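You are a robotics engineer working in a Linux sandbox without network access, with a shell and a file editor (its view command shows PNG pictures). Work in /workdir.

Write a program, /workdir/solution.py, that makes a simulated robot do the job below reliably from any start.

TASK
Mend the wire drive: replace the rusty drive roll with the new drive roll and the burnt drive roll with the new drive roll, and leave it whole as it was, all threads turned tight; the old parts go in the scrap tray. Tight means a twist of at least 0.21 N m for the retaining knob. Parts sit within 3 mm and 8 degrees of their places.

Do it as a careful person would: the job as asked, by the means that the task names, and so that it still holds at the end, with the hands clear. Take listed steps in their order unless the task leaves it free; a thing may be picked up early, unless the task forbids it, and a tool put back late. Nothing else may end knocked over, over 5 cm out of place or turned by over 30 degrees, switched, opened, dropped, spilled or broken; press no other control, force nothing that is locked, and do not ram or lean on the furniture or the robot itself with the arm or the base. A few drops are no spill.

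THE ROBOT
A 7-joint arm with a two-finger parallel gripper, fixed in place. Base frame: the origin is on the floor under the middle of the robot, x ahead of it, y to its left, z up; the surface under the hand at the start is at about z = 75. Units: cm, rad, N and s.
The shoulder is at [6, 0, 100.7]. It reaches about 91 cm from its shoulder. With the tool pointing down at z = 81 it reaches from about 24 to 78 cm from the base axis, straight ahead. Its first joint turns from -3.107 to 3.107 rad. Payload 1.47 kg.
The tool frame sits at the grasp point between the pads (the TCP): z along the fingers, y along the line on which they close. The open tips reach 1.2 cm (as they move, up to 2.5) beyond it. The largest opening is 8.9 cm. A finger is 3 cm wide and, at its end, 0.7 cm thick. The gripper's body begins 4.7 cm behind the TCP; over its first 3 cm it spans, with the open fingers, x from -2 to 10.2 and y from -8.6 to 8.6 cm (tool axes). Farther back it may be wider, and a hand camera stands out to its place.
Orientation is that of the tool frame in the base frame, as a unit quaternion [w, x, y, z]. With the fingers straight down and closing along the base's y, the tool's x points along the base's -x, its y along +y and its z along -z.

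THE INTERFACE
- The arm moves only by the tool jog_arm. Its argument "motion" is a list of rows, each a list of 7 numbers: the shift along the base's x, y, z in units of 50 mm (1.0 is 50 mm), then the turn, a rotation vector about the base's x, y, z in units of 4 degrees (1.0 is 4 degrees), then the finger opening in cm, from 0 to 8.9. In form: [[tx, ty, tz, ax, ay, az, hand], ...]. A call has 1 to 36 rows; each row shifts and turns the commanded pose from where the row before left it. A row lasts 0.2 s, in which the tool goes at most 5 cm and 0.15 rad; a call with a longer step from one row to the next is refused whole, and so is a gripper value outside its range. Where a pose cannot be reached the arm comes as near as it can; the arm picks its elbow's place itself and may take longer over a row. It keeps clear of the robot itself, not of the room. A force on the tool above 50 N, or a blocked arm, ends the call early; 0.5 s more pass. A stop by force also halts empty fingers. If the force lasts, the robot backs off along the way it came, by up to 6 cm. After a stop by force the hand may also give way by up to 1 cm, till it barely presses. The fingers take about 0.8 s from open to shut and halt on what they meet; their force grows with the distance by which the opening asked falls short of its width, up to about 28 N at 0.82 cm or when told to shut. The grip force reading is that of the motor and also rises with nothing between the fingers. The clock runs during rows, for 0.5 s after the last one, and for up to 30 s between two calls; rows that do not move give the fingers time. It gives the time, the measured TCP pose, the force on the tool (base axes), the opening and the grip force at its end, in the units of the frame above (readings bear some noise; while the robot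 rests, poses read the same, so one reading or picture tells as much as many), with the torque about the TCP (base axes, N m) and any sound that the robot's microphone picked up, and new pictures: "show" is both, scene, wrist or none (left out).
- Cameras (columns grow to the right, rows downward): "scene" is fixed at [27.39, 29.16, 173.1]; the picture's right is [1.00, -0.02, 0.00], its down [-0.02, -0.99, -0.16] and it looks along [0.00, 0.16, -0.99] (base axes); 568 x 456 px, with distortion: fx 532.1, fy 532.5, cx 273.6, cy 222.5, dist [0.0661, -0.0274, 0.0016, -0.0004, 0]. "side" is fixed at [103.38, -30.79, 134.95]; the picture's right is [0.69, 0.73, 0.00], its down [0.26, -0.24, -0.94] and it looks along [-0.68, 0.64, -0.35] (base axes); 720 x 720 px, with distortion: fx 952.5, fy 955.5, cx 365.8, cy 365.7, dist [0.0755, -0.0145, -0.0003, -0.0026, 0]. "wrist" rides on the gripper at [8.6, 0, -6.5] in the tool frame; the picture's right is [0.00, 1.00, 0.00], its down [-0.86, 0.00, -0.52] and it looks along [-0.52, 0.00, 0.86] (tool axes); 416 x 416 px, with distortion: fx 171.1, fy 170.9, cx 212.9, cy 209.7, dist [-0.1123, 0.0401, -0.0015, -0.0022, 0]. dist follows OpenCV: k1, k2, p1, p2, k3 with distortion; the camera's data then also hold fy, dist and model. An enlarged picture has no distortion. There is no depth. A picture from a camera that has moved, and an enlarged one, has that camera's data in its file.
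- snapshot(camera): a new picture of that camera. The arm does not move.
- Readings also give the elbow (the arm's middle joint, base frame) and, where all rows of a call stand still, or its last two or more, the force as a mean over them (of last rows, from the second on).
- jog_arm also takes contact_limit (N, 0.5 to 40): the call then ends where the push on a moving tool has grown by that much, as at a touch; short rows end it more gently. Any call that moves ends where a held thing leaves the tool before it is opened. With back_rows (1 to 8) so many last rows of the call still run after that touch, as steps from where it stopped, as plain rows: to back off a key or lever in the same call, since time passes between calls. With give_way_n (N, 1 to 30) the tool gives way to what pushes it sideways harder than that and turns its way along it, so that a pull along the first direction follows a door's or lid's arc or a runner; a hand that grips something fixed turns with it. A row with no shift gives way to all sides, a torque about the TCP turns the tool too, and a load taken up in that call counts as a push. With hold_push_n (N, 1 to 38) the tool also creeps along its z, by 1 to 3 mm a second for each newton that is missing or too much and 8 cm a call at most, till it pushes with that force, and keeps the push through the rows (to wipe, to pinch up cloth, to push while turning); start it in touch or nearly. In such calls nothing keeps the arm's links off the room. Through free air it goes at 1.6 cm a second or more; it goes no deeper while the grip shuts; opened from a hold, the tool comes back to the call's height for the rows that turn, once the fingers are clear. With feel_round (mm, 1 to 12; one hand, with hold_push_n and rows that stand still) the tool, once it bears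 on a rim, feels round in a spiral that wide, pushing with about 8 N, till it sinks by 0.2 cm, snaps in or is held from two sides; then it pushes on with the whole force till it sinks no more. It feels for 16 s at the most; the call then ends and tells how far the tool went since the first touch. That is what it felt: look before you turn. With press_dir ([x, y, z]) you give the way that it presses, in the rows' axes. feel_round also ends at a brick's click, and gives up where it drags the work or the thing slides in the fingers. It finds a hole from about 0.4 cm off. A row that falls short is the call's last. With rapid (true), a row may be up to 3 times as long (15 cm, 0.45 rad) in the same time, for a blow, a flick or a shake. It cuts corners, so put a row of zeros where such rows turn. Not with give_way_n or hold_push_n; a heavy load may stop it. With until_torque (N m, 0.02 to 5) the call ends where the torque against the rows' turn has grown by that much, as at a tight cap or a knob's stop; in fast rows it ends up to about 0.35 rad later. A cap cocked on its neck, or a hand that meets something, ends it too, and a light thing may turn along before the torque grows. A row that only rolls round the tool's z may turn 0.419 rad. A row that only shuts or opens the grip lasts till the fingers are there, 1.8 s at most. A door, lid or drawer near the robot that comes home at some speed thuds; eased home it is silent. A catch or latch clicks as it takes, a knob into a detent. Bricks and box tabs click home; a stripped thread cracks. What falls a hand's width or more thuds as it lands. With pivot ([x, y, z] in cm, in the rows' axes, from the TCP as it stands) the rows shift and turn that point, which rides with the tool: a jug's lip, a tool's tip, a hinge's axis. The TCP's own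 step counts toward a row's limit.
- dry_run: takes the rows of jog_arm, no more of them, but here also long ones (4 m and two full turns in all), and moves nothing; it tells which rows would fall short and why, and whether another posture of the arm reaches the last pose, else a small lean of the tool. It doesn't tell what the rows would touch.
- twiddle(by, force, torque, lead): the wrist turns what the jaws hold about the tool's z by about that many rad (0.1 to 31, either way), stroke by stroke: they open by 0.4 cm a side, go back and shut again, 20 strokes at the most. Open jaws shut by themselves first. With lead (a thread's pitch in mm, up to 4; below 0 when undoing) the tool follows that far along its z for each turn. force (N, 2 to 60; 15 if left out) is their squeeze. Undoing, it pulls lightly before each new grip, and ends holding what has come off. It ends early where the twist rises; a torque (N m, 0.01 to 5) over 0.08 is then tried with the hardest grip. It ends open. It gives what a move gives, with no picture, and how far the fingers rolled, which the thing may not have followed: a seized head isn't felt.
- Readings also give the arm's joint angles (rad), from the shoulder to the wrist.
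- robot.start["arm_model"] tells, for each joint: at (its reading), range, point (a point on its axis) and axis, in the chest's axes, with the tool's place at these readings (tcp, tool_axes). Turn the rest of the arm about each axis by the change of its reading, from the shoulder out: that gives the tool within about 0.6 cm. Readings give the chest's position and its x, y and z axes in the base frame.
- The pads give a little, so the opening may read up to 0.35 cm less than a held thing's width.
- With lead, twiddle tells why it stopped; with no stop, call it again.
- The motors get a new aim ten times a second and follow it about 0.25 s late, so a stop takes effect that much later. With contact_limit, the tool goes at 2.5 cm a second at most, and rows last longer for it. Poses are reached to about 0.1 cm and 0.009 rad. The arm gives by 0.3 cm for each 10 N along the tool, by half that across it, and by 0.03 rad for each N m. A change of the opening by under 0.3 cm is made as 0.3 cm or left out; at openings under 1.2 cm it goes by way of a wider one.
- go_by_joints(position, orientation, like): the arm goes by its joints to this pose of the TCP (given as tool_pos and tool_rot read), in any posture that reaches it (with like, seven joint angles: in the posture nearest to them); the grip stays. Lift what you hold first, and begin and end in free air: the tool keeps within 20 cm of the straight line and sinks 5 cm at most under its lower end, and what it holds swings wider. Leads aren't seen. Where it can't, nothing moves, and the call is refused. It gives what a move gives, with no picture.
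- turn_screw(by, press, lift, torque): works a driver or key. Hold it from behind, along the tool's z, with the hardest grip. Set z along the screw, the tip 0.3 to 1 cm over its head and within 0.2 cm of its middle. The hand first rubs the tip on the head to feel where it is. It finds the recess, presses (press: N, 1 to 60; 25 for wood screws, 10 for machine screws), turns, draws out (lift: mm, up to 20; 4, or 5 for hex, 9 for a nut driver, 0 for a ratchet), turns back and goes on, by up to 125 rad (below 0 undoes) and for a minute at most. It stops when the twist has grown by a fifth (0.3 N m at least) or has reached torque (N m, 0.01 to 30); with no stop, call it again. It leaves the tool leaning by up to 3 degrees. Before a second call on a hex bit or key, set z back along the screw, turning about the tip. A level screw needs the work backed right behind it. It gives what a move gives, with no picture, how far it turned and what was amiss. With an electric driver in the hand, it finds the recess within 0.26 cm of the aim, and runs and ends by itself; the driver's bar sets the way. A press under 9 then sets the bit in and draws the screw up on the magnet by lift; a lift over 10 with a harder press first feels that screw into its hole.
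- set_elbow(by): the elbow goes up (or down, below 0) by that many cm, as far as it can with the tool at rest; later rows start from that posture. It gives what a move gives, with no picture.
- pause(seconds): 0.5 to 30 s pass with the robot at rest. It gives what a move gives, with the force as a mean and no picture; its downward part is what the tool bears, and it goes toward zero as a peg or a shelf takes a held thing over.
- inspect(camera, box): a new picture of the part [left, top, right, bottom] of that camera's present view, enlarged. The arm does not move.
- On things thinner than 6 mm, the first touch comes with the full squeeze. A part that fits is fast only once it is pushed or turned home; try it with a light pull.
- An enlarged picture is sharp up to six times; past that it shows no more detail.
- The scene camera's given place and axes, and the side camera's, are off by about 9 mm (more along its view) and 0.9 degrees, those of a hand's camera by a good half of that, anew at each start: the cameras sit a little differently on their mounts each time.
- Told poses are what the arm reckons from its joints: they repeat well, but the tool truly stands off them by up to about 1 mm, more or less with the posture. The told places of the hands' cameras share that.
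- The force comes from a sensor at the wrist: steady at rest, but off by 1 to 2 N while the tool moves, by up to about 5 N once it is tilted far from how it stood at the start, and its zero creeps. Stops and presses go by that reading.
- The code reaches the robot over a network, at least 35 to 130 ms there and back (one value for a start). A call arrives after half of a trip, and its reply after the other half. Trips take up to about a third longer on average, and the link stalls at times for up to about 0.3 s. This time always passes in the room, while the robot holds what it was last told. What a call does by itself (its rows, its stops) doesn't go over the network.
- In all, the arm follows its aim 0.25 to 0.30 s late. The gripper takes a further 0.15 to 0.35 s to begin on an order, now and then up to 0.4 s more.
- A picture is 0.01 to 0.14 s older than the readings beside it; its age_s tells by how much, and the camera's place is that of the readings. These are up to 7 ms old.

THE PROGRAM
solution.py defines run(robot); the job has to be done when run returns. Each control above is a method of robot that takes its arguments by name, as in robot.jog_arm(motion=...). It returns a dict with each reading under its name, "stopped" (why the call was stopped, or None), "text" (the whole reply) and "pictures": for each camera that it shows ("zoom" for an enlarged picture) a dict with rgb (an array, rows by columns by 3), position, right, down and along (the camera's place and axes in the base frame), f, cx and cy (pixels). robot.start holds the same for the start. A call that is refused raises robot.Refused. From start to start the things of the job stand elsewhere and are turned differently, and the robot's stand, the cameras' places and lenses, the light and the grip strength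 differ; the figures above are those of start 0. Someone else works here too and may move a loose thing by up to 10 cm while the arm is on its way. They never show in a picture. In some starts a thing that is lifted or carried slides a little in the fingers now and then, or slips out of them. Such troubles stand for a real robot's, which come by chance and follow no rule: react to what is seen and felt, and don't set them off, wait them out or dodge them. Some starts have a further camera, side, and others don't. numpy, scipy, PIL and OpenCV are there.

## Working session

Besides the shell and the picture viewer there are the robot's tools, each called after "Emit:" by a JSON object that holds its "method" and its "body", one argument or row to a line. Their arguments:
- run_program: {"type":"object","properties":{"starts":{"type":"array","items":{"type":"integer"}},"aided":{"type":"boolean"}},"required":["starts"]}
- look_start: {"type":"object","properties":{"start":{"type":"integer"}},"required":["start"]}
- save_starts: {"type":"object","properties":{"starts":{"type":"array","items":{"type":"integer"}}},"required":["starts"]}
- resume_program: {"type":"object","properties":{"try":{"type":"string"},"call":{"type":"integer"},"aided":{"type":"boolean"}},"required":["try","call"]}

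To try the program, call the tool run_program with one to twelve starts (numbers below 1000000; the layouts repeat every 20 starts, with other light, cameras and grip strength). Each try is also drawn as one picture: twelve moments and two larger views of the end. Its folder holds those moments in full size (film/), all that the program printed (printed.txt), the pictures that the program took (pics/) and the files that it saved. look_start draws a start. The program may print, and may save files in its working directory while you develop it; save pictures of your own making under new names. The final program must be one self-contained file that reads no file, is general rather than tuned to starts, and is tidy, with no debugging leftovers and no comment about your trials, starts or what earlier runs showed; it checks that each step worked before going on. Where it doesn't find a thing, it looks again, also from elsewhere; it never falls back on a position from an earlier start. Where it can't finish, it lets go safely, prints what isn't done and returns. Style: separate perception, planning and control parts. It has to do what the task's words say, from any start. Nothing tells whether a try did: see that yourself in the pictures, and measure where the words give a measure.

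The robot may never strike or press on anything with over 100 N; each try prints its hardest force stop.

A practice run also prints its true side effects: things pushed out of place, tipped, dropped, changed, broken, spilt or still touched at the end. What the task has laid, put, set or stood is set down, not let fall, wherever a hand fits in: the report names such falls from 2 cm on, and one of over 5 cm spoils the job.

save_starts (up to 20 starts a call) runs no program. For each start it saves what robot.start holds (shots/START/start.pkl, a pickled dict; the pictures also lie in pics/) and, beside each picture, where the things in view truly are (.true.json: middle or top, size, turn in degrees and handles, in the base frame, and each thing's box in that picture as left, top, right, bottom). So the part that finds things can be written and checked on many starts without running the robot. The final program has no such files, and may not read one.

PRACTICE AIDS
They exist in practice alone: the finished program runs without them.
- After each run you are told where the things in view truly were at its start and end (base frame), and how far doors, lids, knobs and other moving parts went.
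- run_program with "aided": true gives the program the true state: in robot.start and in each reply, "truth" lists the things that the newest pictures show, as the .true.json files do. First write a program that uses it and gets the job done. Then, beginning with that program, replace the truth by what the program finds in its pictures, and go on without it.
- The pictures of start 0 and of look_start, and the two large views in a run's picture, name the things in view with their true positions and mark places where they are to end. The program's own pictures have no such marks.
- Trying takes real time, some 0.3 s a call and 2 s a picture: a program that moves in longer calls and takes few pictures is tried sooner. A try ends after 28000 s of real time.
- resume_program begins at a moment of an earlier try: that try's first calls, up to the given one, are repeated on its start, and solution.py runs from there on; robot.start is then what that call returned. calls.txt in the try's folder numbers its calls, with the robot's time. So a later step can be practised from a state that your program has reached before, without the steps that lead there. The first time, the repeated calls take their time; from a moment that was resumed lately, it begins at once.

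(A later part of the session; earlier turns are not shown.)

View /workdir/pics/m_scene0.png

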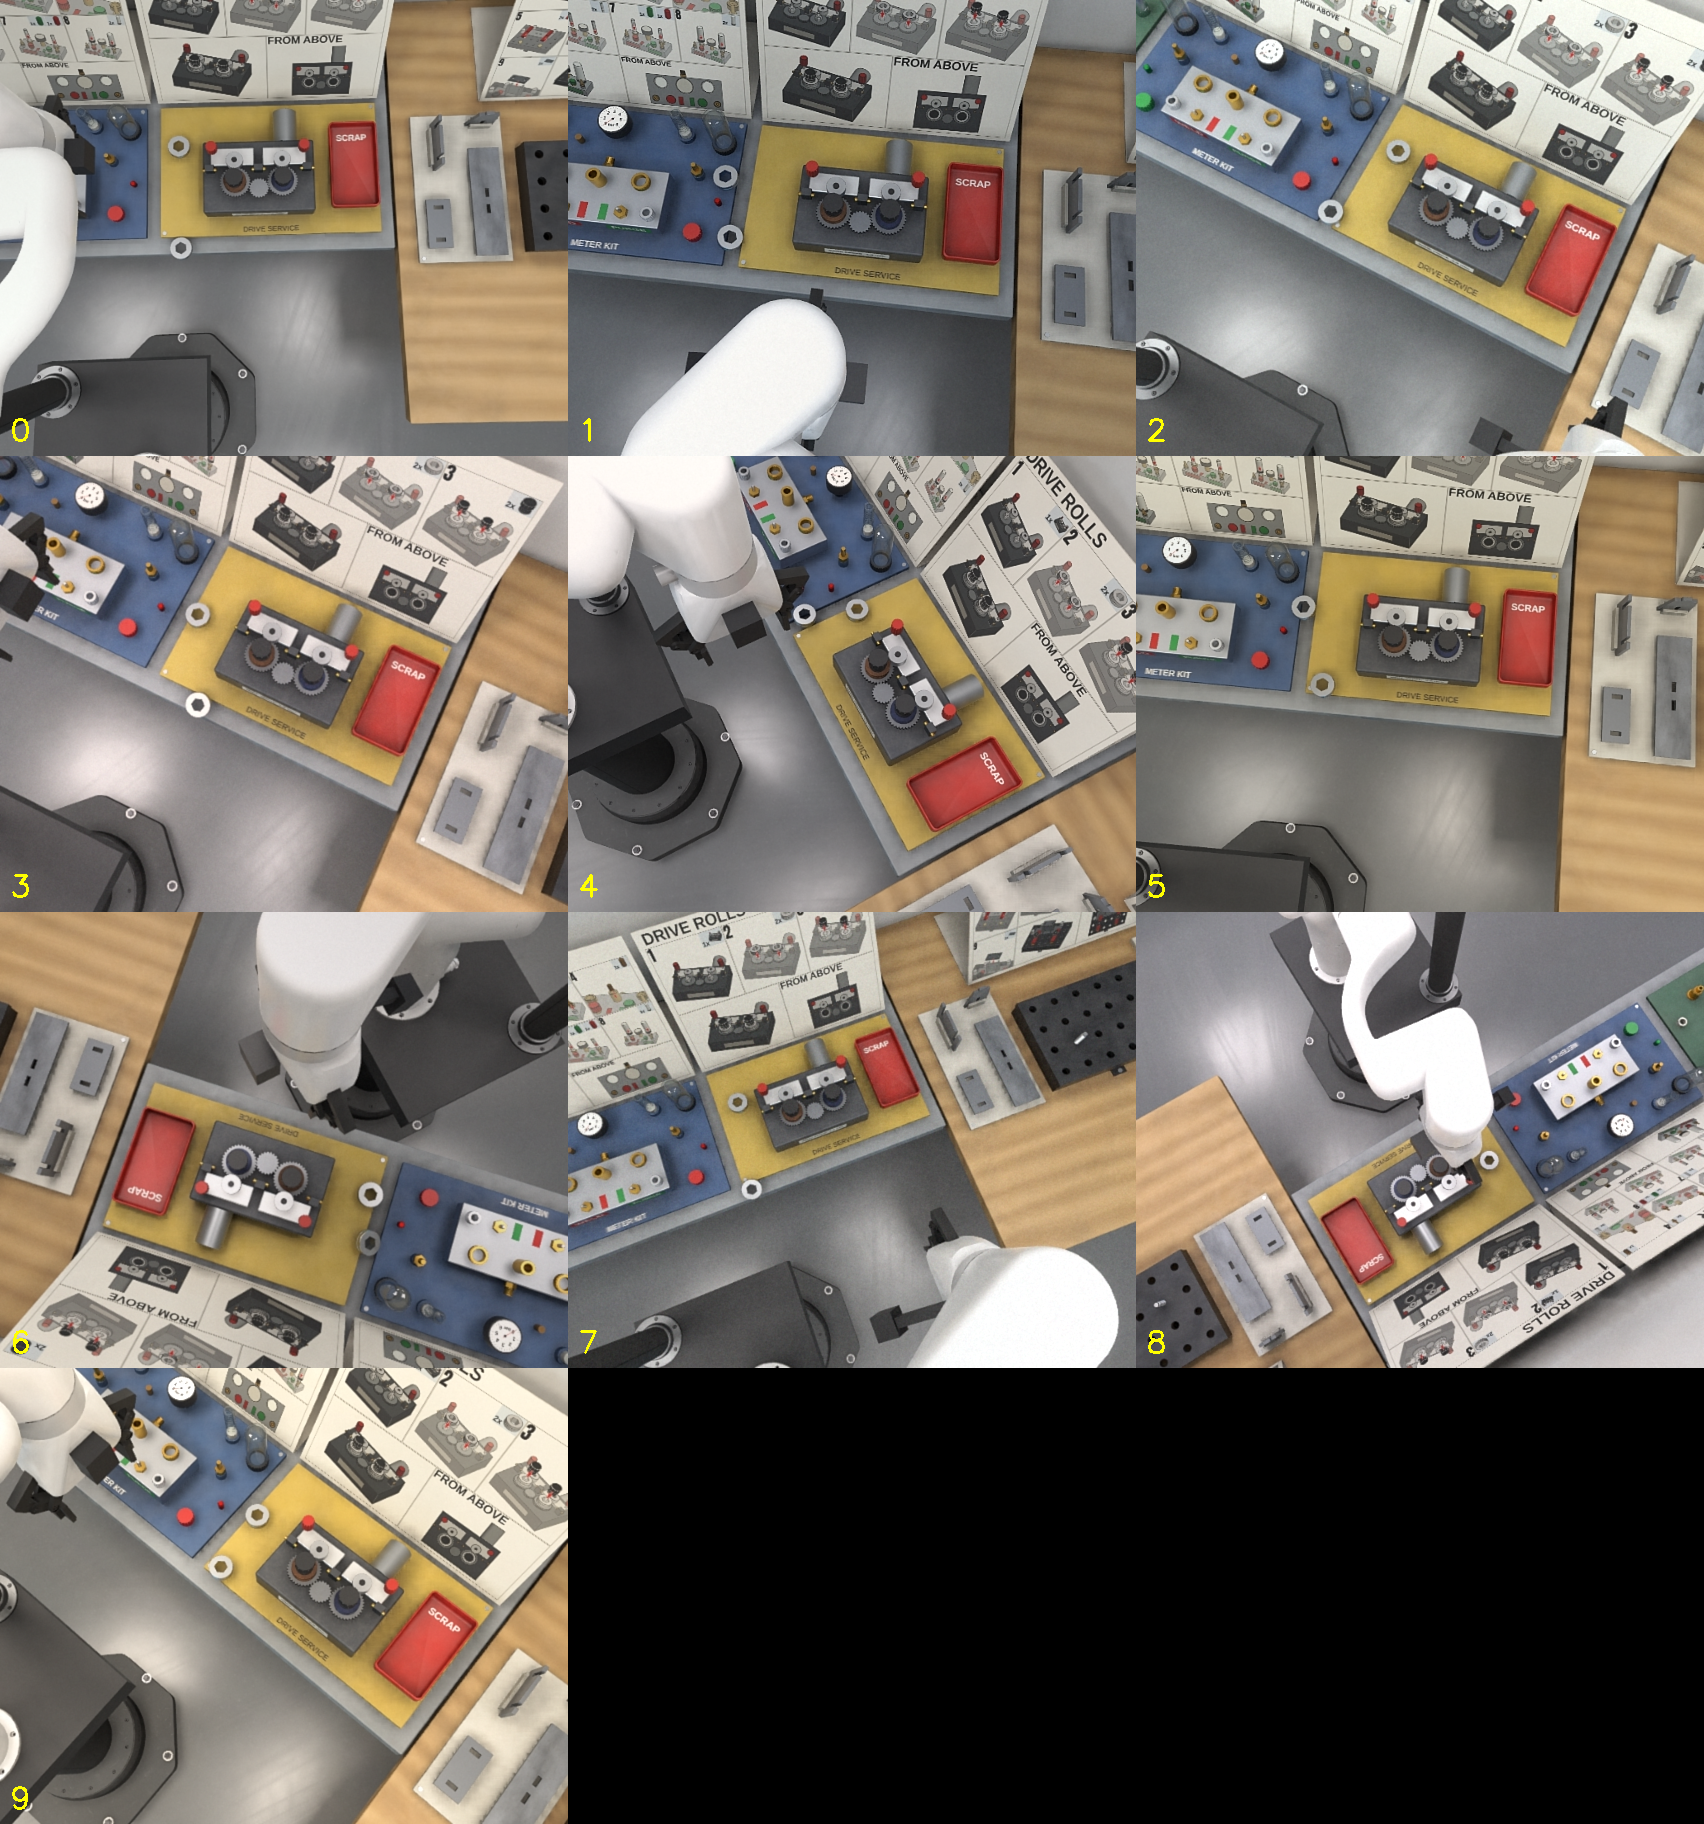

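View /workdir/pics/m_scene1.png

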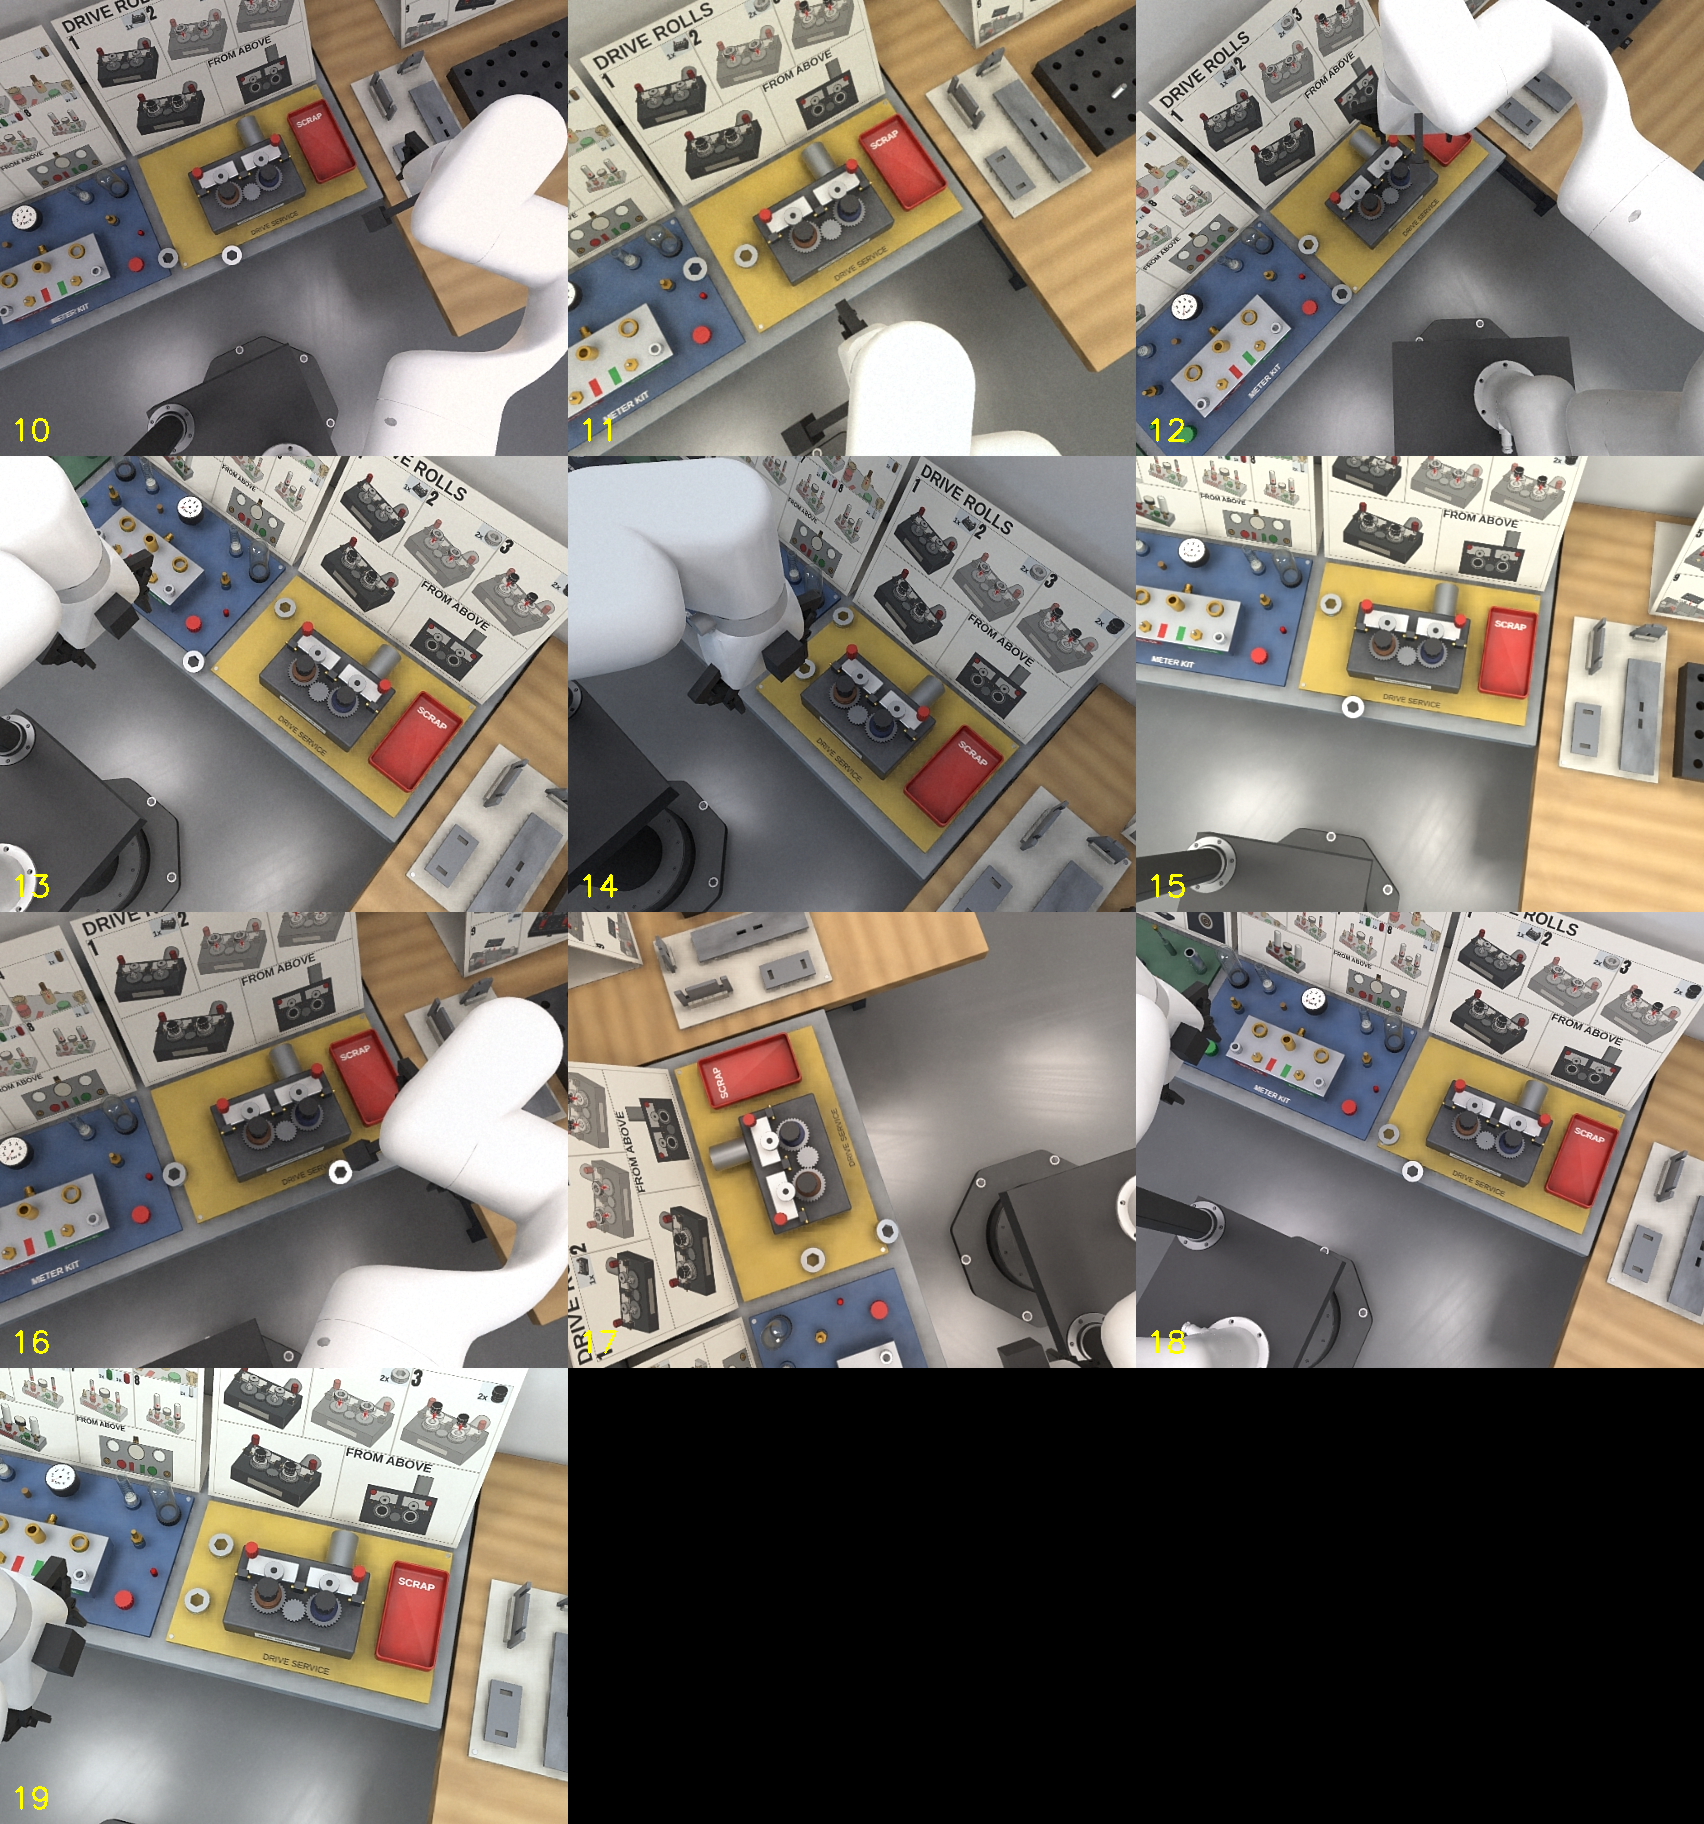

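```bash
mkdir -p /workdir/dev; cd /workdir; cat > dev/base.py <<'EOF'
import numpy as np, cv2, pickle
from scipy.spatial.transform import Rotation as Rot

def q2R(q): return Rot.from_quat([q[1],q[2],q[3],q[0]])
def down(yaw_deg):
    """tool down; yaw = direction of tool x in base"""
    a=np.radians(yaw_deg); x=np.array([np.cos(a),np.sin(a),0]); z=np.array([0,0,-1.]); y=np.cross(z,x)
    return Rot.from_matrix(np.c_[x,y,z])
class A:
    def __init__(s,robot):
        s.r=robot; s.last=robot.start; s.p=np.array(s.last['tool_pos'],float); s.R=q2R(s.last['tool_rot']); s.w=s.last['gripper_width']; s.n=0
        s.w=min(s.w,8.9)
    def sync(s):
        s.p=np.array(s.last['tool_pos'],float); s.R=q2R(s.last['tool_rot'])
    def go(s,p=None,R=None,w=None,step=3.0,hold=0,**kw):
        p=s.p if p is None else np.array(p,float); R=s.R if R is None else R; w=s.w if w is None else w
        d=p-s.p; rv=(R*s.R.inv()).as_rotvec()
        n=max(1,int(np.ceil(max(np.linalg.norm(d)/step,np.linalg.norm(rv)/0.14))))
        rows=[[*(d/n/5),*(np.degrees(rv)/n/4),w]]*n+[[0,0,0,0,0,0,w]]*hold
        for i in range(0,len(rows),36):
            s.last=s.r.jog_arm(motion=[[float(v) for v in r] for r in rows[i:i+36]],**kw)
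        s.p,s.R,s.w=p,R,w
        if s.last['stopped']: s.sync()
        s.say()
        return s.last
    def say(s,tag=''):
        l=s.last
        print(tag,l['clock'],l['tool_pos'],np.round(q2R(l['tool_rot']).as_matrix()[:,0],3),'F',l['wrist_force'],'M',l['moment'],'w',l['gripper_width'],l['grip_force'],'j7',l['joint angles'][6],l['stopped'])
    def zoom(s,cam,box,name):
        r=s.r.inspect(camera=cam,box=[int(b) for b in box]); pic=r['pictures']['zoom']
        cv2.imwrite(name+'.png',pic['rgb'][:,:,::-1]); pickle.dump({'pic':pic,'pos':s.last['tool_pos'],'rot':s.last['tool_rot'],'box':box},open(name+'.pkl','wb'))
        return r
    def snap(s,cam,name):
        r=s.r.snapshot(camera=cam); pic=r['pictures'][cam]
        cv2.imwrite(name+'.png',pic['rgb'][:,:,::-1]); pickle.dump({'pic':pic,'pos':s.last['tool_pos'],'rot':s.last['tool_rot']},open(name+'.pkl','wb'))
        return r
EOF
cat > dev/e1.py <<'EOF'
def run(robot):
    a=A(robot)
    r=a.zoom('scene',[195,105,325,225],'z_scene')
    print(r['text']); print({k:(v.shape if k=='rgb' else v) for k,v in r['pictures']['zoom'].items()}); print(r.keys())
    a.zoom('side',[370,385,530,545],'z_side')
    a.zoom('side',[420,245,720,500],'z_leaf')
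    a.go([22.3,50,104],down(-90))
    print(a.last['text'])
    a.go([26.5,52.3,90],down(-90))
    a.snap('wrist','w1')
    r=a.zoom('wrist',[108,108,308,308],'w1z')
    print(r['text']); print({k:(v.shape if k=='rgb' else v) for k,v in r['pictures']['zoom'].items()})
    a.zoom('wrist',[128,178,198,248],'w1z6')
    a.go([22.3,52.3,90],down(-180))
    a.snap('wrist','w2')
    a.zoom('wrist',[138,138,278,278],'w2z')
    a.go([11.7,60.4,92],down(-90))
    a.go([11.7,60.4,84],down(-90))
    a.zoom('wrist',[168,168,258,258],'w3z')
    a.go([11.7,60.4,100],down(-90))
EOF
cat dev/base.py dev/e1.py > solution.py
```

```text
(no output)
```

Emit:
{"method": "run_program", "body": {
  "starts": [0],
  "aided": true
}}

```text
start 0: the program ran to its end; ended at 16 s after 15 calls; force stops 0; side effects: none; picture: runs/002_start0/film.png
truly, at the start (base frame, cm): new drive roll middle [11.8, 41.4, 74.7], turned 65.0 degrees; new drive roll middle [11.7, 60.4, 75.7], turned 58.0 degrees; retaining knob middle [22.3, 52.3, 83.6], turned 0.0 degrees; retaining knob middle [30.7, 52.3, 83.6], turned 0.0 degrees; rusty drive roll middle [22.3, 52.3, 81.5], turned 0.0 degrees; burnt drive roll middle [30.7, 52.3, 81.5], turned 0.0 degrees; scrap tray top [44.1, 56.0, 75.4], turned 0.0 degrees; red valve knob middle [0.2, 48.0, 75.9], turned 0.0 degrees; red float middle [3.3, 53.5, 75.9], turned 0.0 degrees; tube cover middle [2.5, 64.0, 80.1], turned 0.0 degrees; hose tail middle [-0.7, 58.0, 77.5], turned 0.0 degrees; flow tube middle [-4.0, 64.8, 79.2], turned 0.0 degrees; flow meter block middle [-15.0, 53.0, 78.3], turned 0.0 degrees; pressure gauge middle [-15.0, 64.5, 77.5], turned 0.0 degrees; wire drive middle [26.5, 56.5, 79.8], turned 0.0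 degrees; sintered filter middle [-21.2, 62.0, 75.9], turned 0.0 degrees
truly, at the end (base frame, cm): new drive roll middle [11.8, 41.4, 74.7], turned 65.0 degrees; new drive roll middle [11.7, 60.4, 75.7], turned 58.0 degrees; retaining knob middle [22.3, 52.3, 83.6], turned 0.0 degrees; retaining knob middle [30.7, 52.3, 83.6], turned 0.0 degrees; rusty drive roll middle [22.3, 52.3, 81.5], turned 0.0 degrees; burnt drive roll middle [30.7, 52.3, 81.5], turned 0.0 degrees; scrap tray top [44.1, 56.0, 75.4], turned 0.0 degrees; tube cover middle [2.5, 64.0, 80.1], turned 0.0 degrees; hose tail middle [-0.7, 58.0, 77.5], turned 0.0 degrees; red float middle [3.3, 53.5, 75.9], turned 0.0 degrees; flow tube middle [-4.0, 64.8, 79.2], turned 0.0 degrees; wire drive middle [26.5, 56.5, 79.8], turned 0.0 degrees; red valve knob middle [0.2, 48.0, 75.9], turned 0.0 degrees; wire drive leaflet middle [28.5, 79.2, 87.3], turned 0.0 degrees; pressure gauge middle [-15.0, 64.5, 77.5], turned 0.0 degrees; flow meter block middle [-15.0, 53.0, 78.3], turned 0.0 degrees
3.78 times; it has an f, cx and cy of its own
{'position': array([ 27.39,  29.16, 173.1 ]), 'right': array([ 0.9998, -0.0187,  0.    ]), 'down': array([-0.0185, -0.9876, -0.1559]), 'along': array([ 0.0029,  0.1558, -0.9878]), 'f': 2013.9, 'cx': 335.3, 'cy': 443.4, 'age_s': 0.039, 'rgb': (453, 568, 3)}
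dict_keys(['stopped', 'text', '3.78 times; it has an f, cx and cy of its own', 'truth', 'pictures'])
 4.7 [22.34, 50.04, 103.99] [ 0.001 -1.    -0.001] F [0.1, 0.0, -0.1] M [0.0, 0.01, 0.0] w 8.87 0.2 j7 -3.039 None
clock: 4.7
tool_pos: [22.34, 50.04, 103.99]
tool_rot: [0.0, 0.708, -0.707, -0.001]
wrist_force: [0.1, 0.0, -0.1]
moment: [0.0, 0.01, 0.0]
gripper_width: 8.87
grip_force: 0.2
joint angles: [0.141, 0.618, 1.506, 1.599, -0.616, 1.51, -3.039]
elbow: [22.29, 7.61, 124.4]
joints allow a turn about the tool's z of: [6.283, -0.175]
chest position: [0.0, 0.0, 100.69]
chest axes: [[1.0, 0.0, -0.0001], [0.0, 1.0, 0.0], [0.0001, 0.0, 1.0]]
 6.3 [26.46, 52.33, 89.98] [ 0. -1.  0.] F [0.0, -0.2, 0.4] M [0.06, 0.01, 0.01] w 8.87 0.0 j7 -3.016 None
1.94 times; it has an f, cx and cy of its own
{'position': array([26.48, 43.65, 96.38]), 'right': array([-1.0e+00,  1.6e-03,  1.0e-04]), 'down': array([0.0015, 0.8556, 0.5176]), 'along': array([ 7.000e-04,  5.176e-01, -8.556e-01]), 'f': 332.7, 'cx': 217.3, 'cy': 210.7, 'age_s': 0.041, 'rgb': (416, 416, 3)}
 9.5 [22.33, 52.33, 90.01] [-1.     0.002 -0.   ] F [0.4, 0.0, -0.1] M [0.0, 0.06, 0.0] w 8.87 0.0 j7 -1.511 None
 12.6 [11.81, 60.47, 92.03] [-0.    -1.    -0.004] F [0.5, 0.2, -0.3] M [-0.03, 0.09, -0.01] w 8.87 0.2 j7 -2.786 None
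 13.8 [11.66, 60.5, 84.04] [-0.003 -1.    -0.006] F [-0.2, 0.5, 0.0] M [-0.06, -0.02, 0.0] w 8.87 0.1 j7 -2.74 None
 15.7 [11.82, 60.43, 100.09] [-0.003 -1.    -0.001] F [1.4, -0.4, 0.4] M [0.05, 0.17, -0.01] w 8.87 0.0 j7 -2.841 None
```

```bash
cd /workdir/runs/002_start0; ls . pics film; cat printed.txt | head -8; cat calls.txt; python3 -c "
import cv2,numpy as np
a=[cv2.resize(cv2.imread(n+'.png'),(832,832),interpolation=cv2.INTER_CUBIC) for n in ['w1z','w2z','z_side','z_leaf']]
cv2.imwrite('/workdir/pics/t.png',np.vstack([np.hstack(a[:2]),np.hstack(a[2:])]))
a=[cv2.resize(cv2.imread(n+'.png'),(416,416),interpolation=cv2.INTER_CUBIC) for n in ['w1','w2','w1z6','w3z']]
cv2.imwrite('/workdir/pics/t2.png',np.hstack(a))
"
```

```text
.:
calls.txt
film
film.png
pics
printed.txt
solution.py
w1.pkl
w1.png
w1z.pkl
w1z.png
w1z6.pkl
w1z6.png
w2.pkl
w2.png
w2z.pkl
w2z.png
w3z.pkl
w3z.png
z_leaf.pkl
z_leaf.png
z_scene.pkl
z_scene.png
z_side.pkl
z_side.png

film:
00_0s.png
01_0s.png
02_6s.png
03_6s.png
04_6s.png
05_6s.png
06_13s.png
07_13s.png
08_13s.png
09_13s.png
10_16s.png
11_16s.png

pics:
000_scene.json
000_scene.png
000_side.json
000_side.png
000_wrist.json
000_wrist.png
001_zoom.json
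001_zoom.png
002_zoom.json
002_zoom.png
003_zoom.json
003_zoom.png
007_wrist.json
007_wrist.png
008_zoom.json
008_zoom.png
009_zoom.json
009_zoom.png
011_wrist.json
011_wrist.png
012_zoom.json
012_zoom.png
016_zoom.json
016_zoom.png
3.78 times; it has an f, cx and cy of its own
{'position': array([ 27.39,  29.16, 173.1 ]), 'right': array([ 0.9998, -0.0187,  0.    ]), 'down': array([-0.0185, -0.9876, -0.1559]), 'along': array([ 0.0029,  0.1558, -0.9878]), 'f': 2013.9, 'cx': 335.3, 'cy': 443.4, 'age_s': 0.039, 'rgb': (453, 568, 3)}
dict_keys(['stopped', 'text', '3.78 times; it has an f, cx and cy of its own', 'truth', 'pictures'])
 4.7 [22.34, 50.04, 103.99] [ 0.001 -1.    -0.001] F [0.1, 0.0, -0.1] M [0.0, 0.01, 0.0] w 8.87 0.2 j7 -3.039 None
clock: 4.7
tool_pos: [22.34, 50.04, 103.99]
tool_rot: [0.0, 0.708, -0.707, -0.001]
wrist_force: [0.1, 0.0, -0.1]
1 0.1 s inspect
2 0.1 s inspect
3 0.2 s inspect
4 4.7 s jog_arm
5 6.3 s jog_arm
6 6.3 s snapshot
7 6.4 s inspect
8 6.5 s inspect
9 9.5 s jog_arm
10 9.5 s snapshot
11 9.6 s inspect
12 12.6 s jog_arm
13 13.8 s jog_arm
14 13.8 s inspect
15 15.7 s jog_arm
```

View /workdir/pics/t.png

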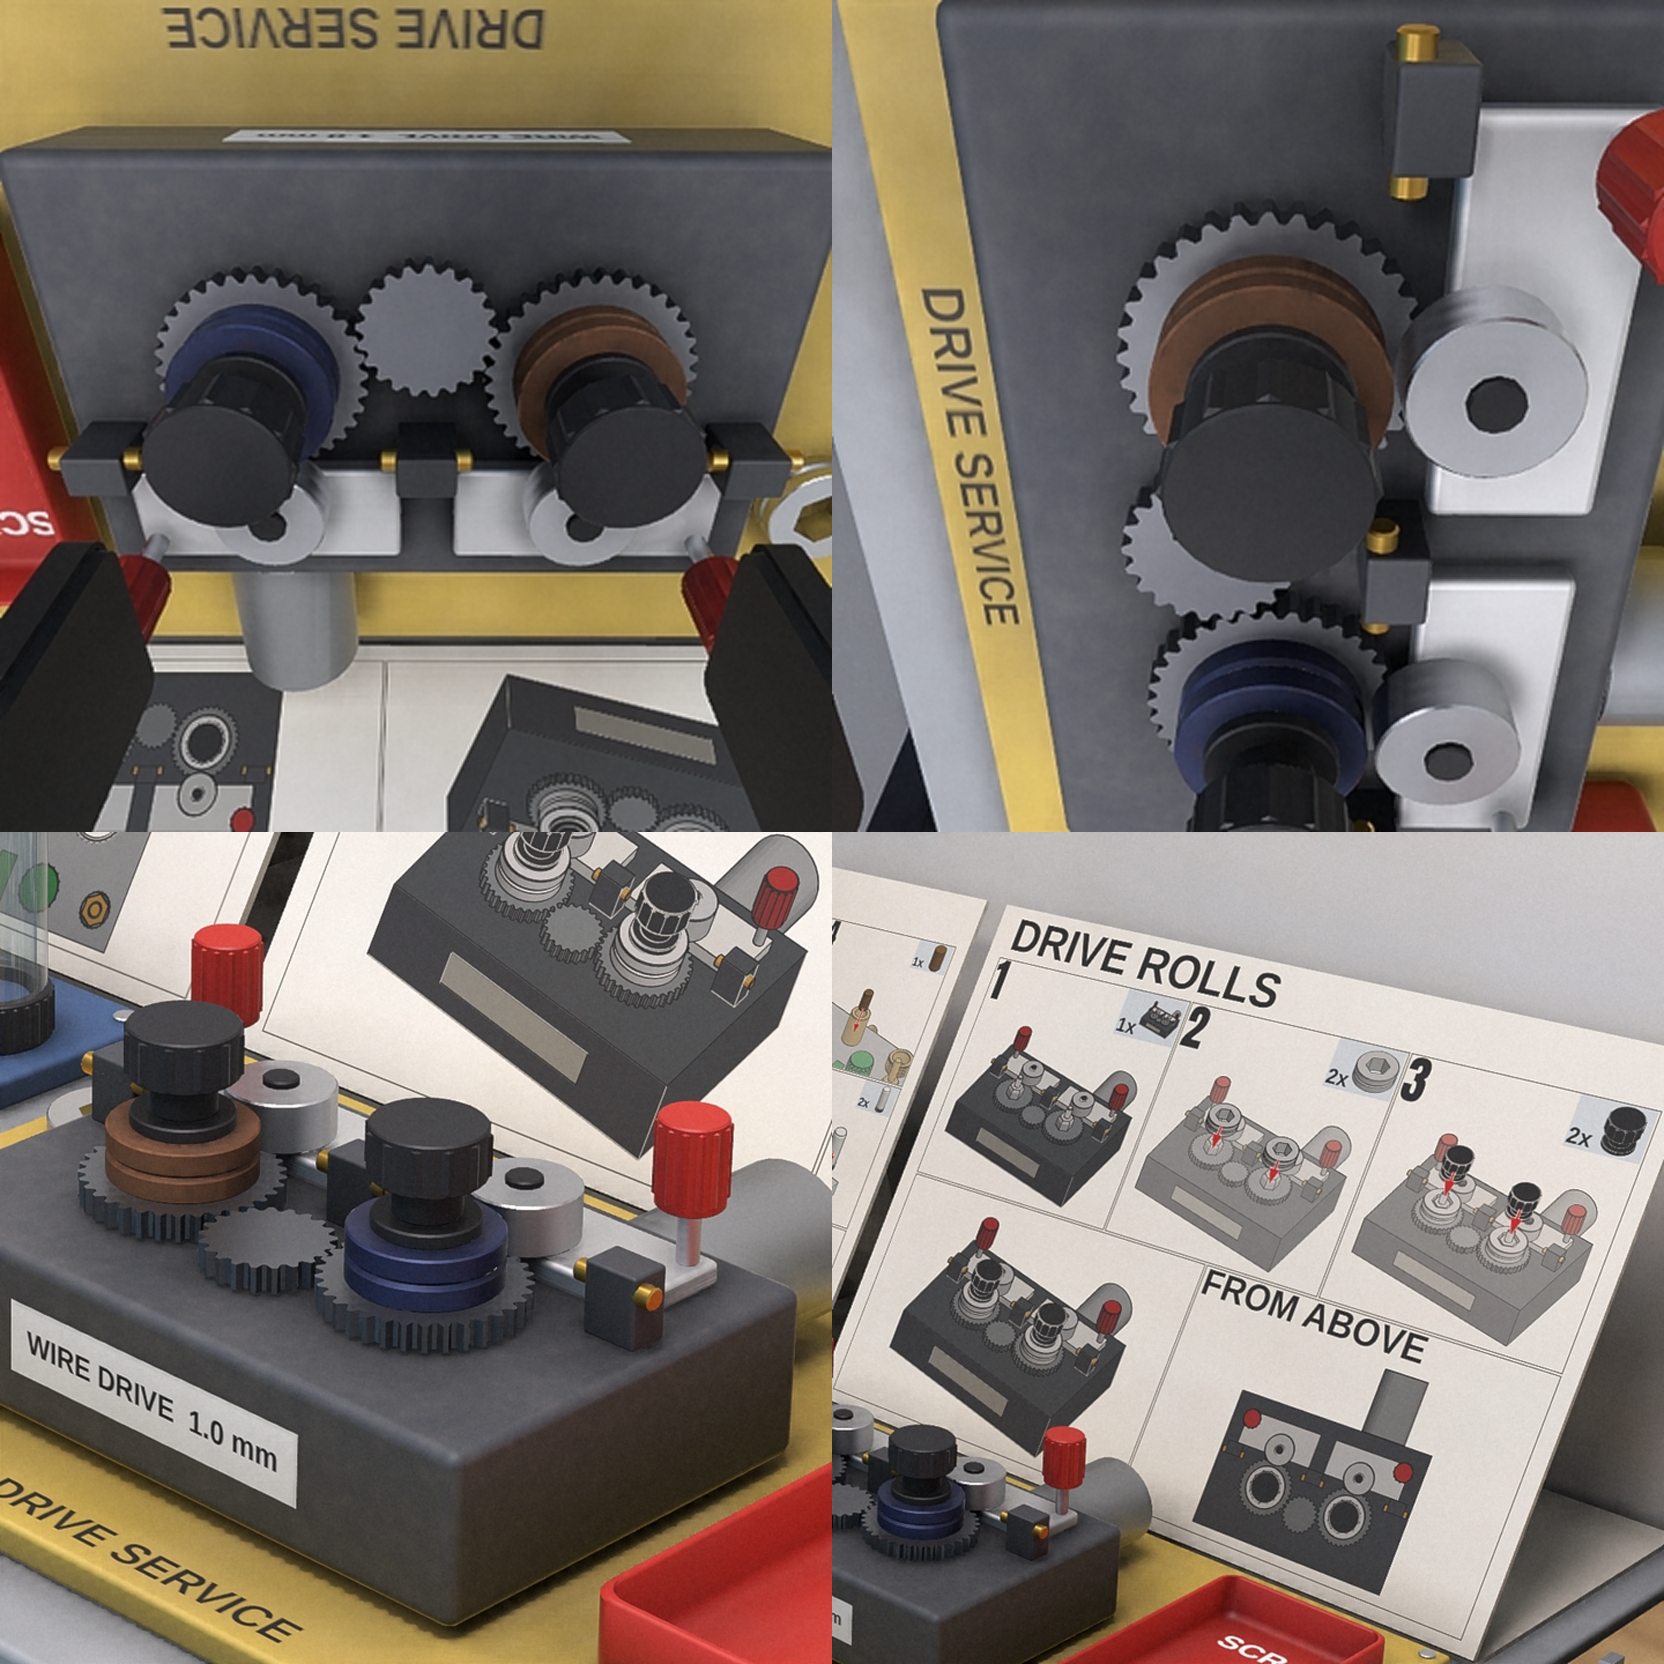

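View /workdir/pics/t2.png

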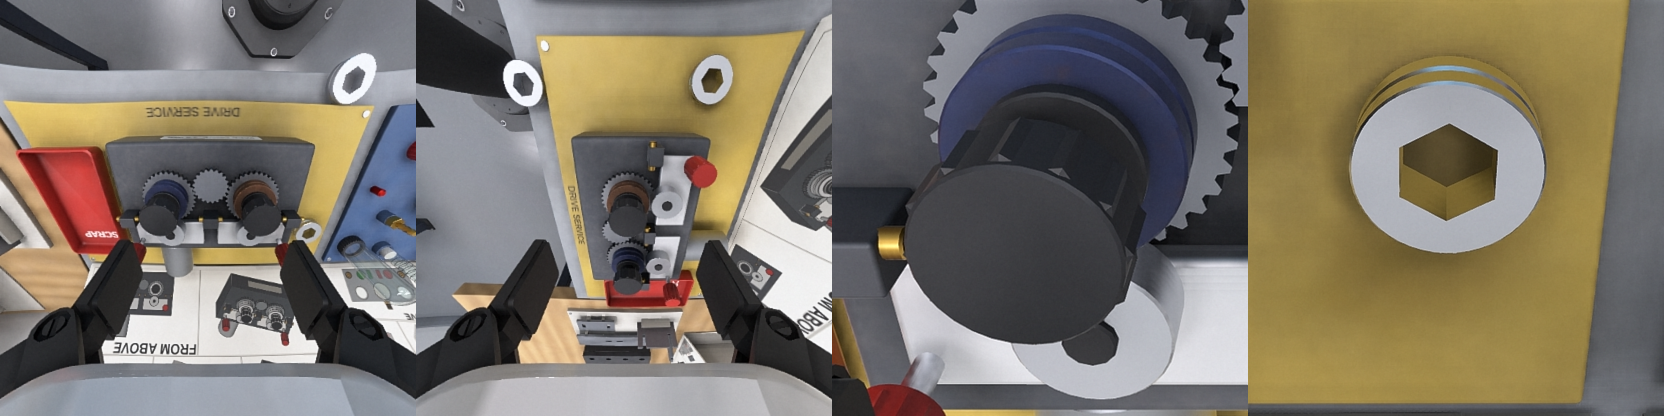

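```bash
cd /workdir; python3 -c "
import pickle,json,glob,numpy as np
from collections import defaultdict
D=defaultdict(set)
for s in range(20):
    seen={}
    for f in sorted(glob.glob(f'shots/{s}/pics/*.true.json')):
        for t in json.load(open(f))['things']:
            seen[(t['name'],tuple(t.get('centre',t.get('top'))))]=t
    T=list(seen.values())
    r=[t for t in T if t['name'].startswith('rusty')][0]; b=[t for t in T if t['name'].startswith('burnt')][0]
    o=(np.array(r['centre'])+b['centre'])/2; o[2]=0; a=np.radians(r['yaw']); R=np.array([[np.cos(a),-np.sin(a),0],[np.sin(a),np.cos(a),0],[0,0,1]])
    for t in T:
        p=R.T@(np.array(t.get('centre',t.get('top')))-o)
        if t['name'].startswith('new'): print(s,np.round(p,1),t['tilt'],t['yaw']-r['yaw'], end='   ')
        else: D[t['name'],tuple(t['size'])].add(tuple(float(v) for v in np.round(p*2)/2))
    print(np.round(o[:2],2))
for k,v in D.items(): print(k,v)
"
cat > dev/e2.py <<'EOF'
def tr(l,key):
    for t in l.get('truth',[]):
        if key in t['name']: print('    ',t['name'],t.get('centre'),t.get('yaw'),t.get('tilt'),t.get('foot_top_z'))
def run(robot):
    a=A(robot)
    a.go([13,51,100],down(180))
    for w in [8.9,6.0,5.0,4.0,3.0,2.0,0.0]:
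        a.go([13,51,79.0] if w<7 else [12,51,100],down(180),w=w,hold=3)
        if w>7:
            a.go([12,49,79.0]);
        p=a.p.copy()
        a.go([p[0],p[1],75.5],step=0.12,contact_limit=3)
        print('touch',w,a.last['tool_pos'],a.last['gripper_width'],a.last['wrist_force'])
        if w==8.9: print(a.last['text'])
        a.go([p[0],p[1],79.0])
    a.go([13,51,95])
    a.go([22.3,52.3,92],down(180),w=4.5)
    a.go([22.3,52.3,85.8],down(180),w=4.5,hold=2)
    a.zoom('side',[340,300,500,480],'z_grip')
    a.snap('wrist','w_grip')
    r=robot.twiddle(by=-20,force=30,lead=-1.25); a.last=r; a.sync(); print(r['text'])
    a.zoom('side',[340,300,500,480],'z_grip2')
    tr(a.snap('wrist','w_grip2'),'knob')
EOF
cat dev/base.py dev/e2.py > solution.py
```

```text
0 [-14.7 -10.9  74.7] 0 65.0   0 [-14.8   8.1  75.7] 0 58.0   [26.5 52.3]
1 [-22.7   5.6  75.7] 0 73.0   1 [-20.4  -4.5  75.6] 14 -159.0   [26.5 62.3]
2 [-19.5  -6.8  75.7] 0 -132.0   2 [-14.8   7.5  75.7] 0 -130.0   [21.5 57.3]
3 [-10.3 -10.4  75.2] 18 46.0   3 [-17.2   2.6  75.7] 0 -111.0   [26.5 57.3]
4 [-20.4  -5.4  75.7] 0 15.0   4 [-17.1   3.2  75.7] 0 -88.0   [31.5 52.3]
5 [-15.5  -7.4  75.7] 0 120.0   5 [-20.3   5.5  75.7] 0 -21.0   [31.5 57.3]
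6 [-17.2  -1.8  75.7] 0 -1.0   6 [-19.    5.5  75.5] 26 83.0   [41.55 18.25]
7 [-17.  -10.3  75.3] 18 -66.0   7 [-14.    7.6  75.7] 0 91.0   [31.5 47.3]
8 [-16.2  -9.4  75.5] 25 170.0   8 [-14.6   4.   75.7] 0 -125.0   [16.5 52.3]
9 [-15.8  -7.2  75.7] 0 5.0   9 [-17.1   3.6  75.7] 0 90.0   [31.5 52.3]
10 [ -8.5 -10.1  75.3] 19 -82.0   10 [-20.1  -5.7  75.7] 0 58.0   [21.5 52.3]
11 [-22.2   5.8  75.7] 0 58.0   11 [-14.    3.4  75.7] 0 10.0   [26.5 57.3]
12 [-20.5  -7.   75.5] 18 -7.0   12 [-17.9   4.8  75.7] 0 -74.0   [45.1  21.75]
13 [-21.5  -9.6  75.4] 21 82.0   13 [-15.4   8.9  75.7] 0 30.0   [26.5 57.3]
14 [-14.2  -0.3  75.7] 0 -84.0   14 [-17.1  12.7  75.7] 0 -129.0   [31.5 52.3]
15 [ -8.  -10.4  75.2] 18 139.0   15 [-15.6   7.5  75.7] 0 151.0   [16.5 57.3]
16 [-19.1   0.1  75.6] 11 92.0   16 [ 6.3 -9.5 75.4] 24 68.0   [31.5 47.3]
17 [-15.1  -9.4  75.5] 26 88.0   17 [-15.6   3.3  75.7] 0 -165.0   [31.5 52.3]
18 [-10.1 -10.5  75.2] 18 -165.0   18 [-17.1  -6.1  75.7] 0 -84.0   [31.5 52.3]
19 [-15.2  -1.8  75.7] 0 10.0   19 [-14.1   8.2  75.7] 0 -75.0   [26.5 62.3]
('retaining knob', (3.0, 3.0, 2.8)) {(-4.0, 0.0, 83.5), (4.0, 0.0, 83.5)}
('rusty drive roll', (3.9, 4.0, 1.4)) {(-4.0, 0.0, 81.5)}
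('burnt drive roll', (3.9, 4.0, 1.4)) {(4.0, 0.0, 81.5)}
('scrap tray', (7.6, 14.6)) {(17.5, 3.5, 75.5)}
('red valve knob', (2.7, 2.7, 1.8)) {(-26.5, -4.5, 76.0)}
('red float', (1.0, 1.0, 1.8)) {(-23.0, 1.0, 76.0)}
('tube cover', (3.9, 3.9, 10.3)) {(-24.0, 11.5, 80.0)}
('hose tail', (1.6, 1.9, 4.6)) {(-27.0, 5.5, 77.5)}
('flow tube', (1.8, 1.8, 8.5)) {(-30.5, 12.5, 79.0), (-52.5, 12.5, 79.0)}
('flow meter block', (21.0, 11.5, 6.6)) {(-41.5, 0.5, 78.5)}
('pressure gauge', (5.0, 5.0, 4.2)) {(-41.5, 12.0, 77.5)}
('wire drive', (20.0, 19.0, 9.7)) {(0.0, 4.0, 80.0)}
('sintered filter', (1.1, 1.1, 1.8)) {(-47.5, 9.5, 76.0)}
('bracket top', (9.0, 4.4, 0.6)) {(32.5, -8.0, 76.5)}
('bracket foot', (20.0, 5.6, 0.6)) {(41.5, -4.0, 76.5)}
('scrap tray', (8.8, 16.0, 2.5)) {(17.5, 3.5, 76.0)}
('bracket web', (9.0, 0.6, 6.2)) {(32.5, 6.5, 78.0), (32.5, 7.0, 78.0)}
('wire drive leaflet', (42.0, 19.3, 26.5)) {(2.0, 26.5, 87.5), (2.0, 27.0, 87.5)}
```

Emit:
{"method": "run_program", "body": {
  "starts": [0],
  "aided": true
}}

```text
start 0: the program ran to its end; ended at 115 s after 31 calls; force stops 0; side effects: none; picture: runs/003_start0/film.png
truly, at the start (base frame, cm): new drive roll middle [11.8, 41.4, 74.7], turned 65.0 degrees; new drive roll middle [11.7, 60.4, 75.7], turned 58.0 degrees; retaining knob middle [22.3, 52.3, 83.6], turned 0.0 degrees; retaining knob middle [30.7, 52.3, 83.6], turned 0.0 degrees; rusty drive roll middle [22.3, 52.3, 81.5], turned 0.0 degrees; burnt drive roll middle [30.7, 52.3, 81.5], turned 0.0 degrees; scrap tray top [44.1, 56.0, 75.4], turned 0.0 degrees; red valve knob middle [0.2, 48.0, 75.9], turned 0.0 degrees; red float middle [3.3, 53.5, 75.9], turned 0.0 degrees; tube cover middle [2.5, 64.0, 80.1], turned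 0.0 degrees; hose tail middle [-0.7, 58.0, 77.5], turned 0.0 degrees; flow tube middle [-4.0, 64.8, 79.2], turned 0.0 degrees; flow meter block middle [-15.0, 53.0, 78.3], turned 0.0 degrees; pressure gauge middle [-15.0, 64.5, 77.5], turned 0.0 degrees; wire drive middle [26.5, 56.5, 79.8], turned 0.0 degrees; sintered filter middle [-21.2, 62.0, 75.9], turned 0.0 degrees
truly, at the end (base frame, cm): new drive roll middle [11.8, 41.4, 74.7], turned 65.0 degrees; new drive roll middle [11.7, 60.4, 75.7], turned 58.0 degrees; retaining knob middle [22.3, 52.3, 83.9], turned 50.0 degrees; retaining knob middle [30.7, 52.3, 83.6], turned 0.0 degrees; rusty drive roll middle [22.3, 52.3, 81.5], turned 0.0 degrees; burnt drive roll middle [30.7, 52.3, 81.5], turned 0.0 degrees; scrap tray top [44.1, 56.0, 75.4], turned 0.0 degrees; wire drive middle [26.5, 56.5, 79.8], turned 0.0 degrees; red float middle [3.3, 53.5, 75.9], turned 0.0 degrees; tube cover middle [2.5, 64.0, 80.1], turned 0.0 degrees; scrap tray middle [44.1, 56.0, 76.2], turned 0.0 degrees; red valve knob middle [0.2, 48.0, 75.9], turned 0.0 degrees; hose tail middle [-0.7, 58.0, 77.5], turned 0.0 degrees; wire drive leaflet middle [28.5, 79.2, 87.3], turned 0.0 degrees; flow tube middle [-4.0, 64.8, 79.2], turned 0.0 degrees; flow meter block middle [-15.0, 53.0, 78.3], turned 0.0 degrees
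 50.98, 79.01] [-1.  0.  0.] F [0.2, 0.1, -0.1] M [-0.02, 0.04, 0.0] w 3.01 0.0 j7 -1.712 None
 34.2 [13.0, 51.0, 77.54] [-1.  0.  0.] F [0.1, -0.1, 0.6] M [-0.03, 0.0, -0.01] w 3.01 0.0 j7 -1.71 stopped in row 15: the force on the tool changed by as much as was asked; the commanded pose now lies on the row's line, as far along as the tool got
touch 3.0 [13.0, 51.0, 77.54] 3.01 [0.1, -0.1, 0.6]
 35.0 [13.01, 51.0, 78.99] [-1.  0.  0.] F [-0.1, -0.1, 0.3] M [0.02, -0.02, 0.0] w 3.01 0.1 j7 -1.709 None
 36.8 [13.01, 51.02, 79.02] [-1.  0.  0.] F [-0.2, -0.2, -0.1] M [0.02, -0.03, 0.0] w 2.01 0.1 j7 -1.709 None
 40.2 [13.01, 50.97, 77.59] [-1.  0.  0.] F [0.2, 0.2, 0.3] M [-0.03, 0.03, 0.0] w 2.01 0.0 j7 -1.707 stopped in row 14: the force on the tool changed by as much as was asked; the commanded pose now lies on the row's line, as far along as the tool got
touch 2.0 [13.01, 50.97, 77.59] 2.01 [0.2, 0.2, 0.3]
 41.0 [13.03, 51.01, 78.94] [-1.  0.  0.] F [0.0, 0.2, -0.2] M [-0.03, 0.0, 0.0] w 2.01 0.0 j7 -1.705 None
 42.7 [13.03, 51.03, 78.95] [-1.  0.  0.] F [0.1, 0.0, -0.2] M [-0.01, 0.02, 0.0] w 0.0 22.3 j7 -1.705 None
 46.3 [12.99, 51.07, 77.48] [-1.  0.  0.] F [0.2, -0.1, 0.2] M [-0.01, 0.06, -0.01] w 0.0 22.4 j7 -1.703 stopped in row 15: the force on the tool changed by as much as was asked; the commanded pose now lies on the row's line, as far along as the tool got
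touch 0.0 [12.99, 51.07, 77.48] 0.0 [0.2, -0.1, 0.2]
 47.1 [13.0, 50.96, 78.98] [-1.  0.  0.] F [0.1, -0.2, -0.4] M [0.02, 0.03, 0.0] w 0.0 23.2 j7 -1.702 None
 48.9 [12.97, 50.97, 95.03] [-1.  0.  0.] F [0.1, -0.2, -0.2] M [0.04, 0.02, -0.01] w 0.0 22.7 j7 -1.698 None
 50.2 [22.29, 52.29, 91.99] [-1.     0.004  0.002] F [-0.1, 0.2, 0.3] M [-0.01, 0.0, -0.01] w 4.5 0.1 j7 -1.883 None
 51.8 [22.25, 52.22, 85.8] [-1.     0.004 -0.   ] F [0.0, 0.0, -0.1] M [0.0, 0.01, -0.01] w 4.5 0.1 j7 -1.88 None
clock: 114.9
tool_pos: [22.34, 52.31, 86.16]
tool_rot: [0.003, -0.419, 0.908, -0.005]
wrist_force: [0.3, 0.0, 0.2]
mean force: [0.25, 0.1, 0.0]
moment: [0.0, 0.05, 0.0]
gripper_width: 4.43
grip_force: 0.1
joint angles: [0.654, 0.473, 0.702, 1.854, -0.382, 0.955, -2.48]
elbow: [17.41, 13.0, 124.9]
chest position: [-0.01, 0.0, 100.69]
chest axes: [[1.0, 0.0, 0.0], [0.0, 1.0, 0.0], [0.0, 0.0, 1.0]]
fingers rolled: -13.439
strokes: 5
     retaining knob [22.3, 52.3, 83.9] 50.0 0 [82.5, 85.3]
     retaining knob [30.7, 52.3, 83.6] 0.0 0 [82.2, 85.0]
     red valve knob [0.2, 48.0, 75.9] 0.0 0 [75.0, 76.8]
```

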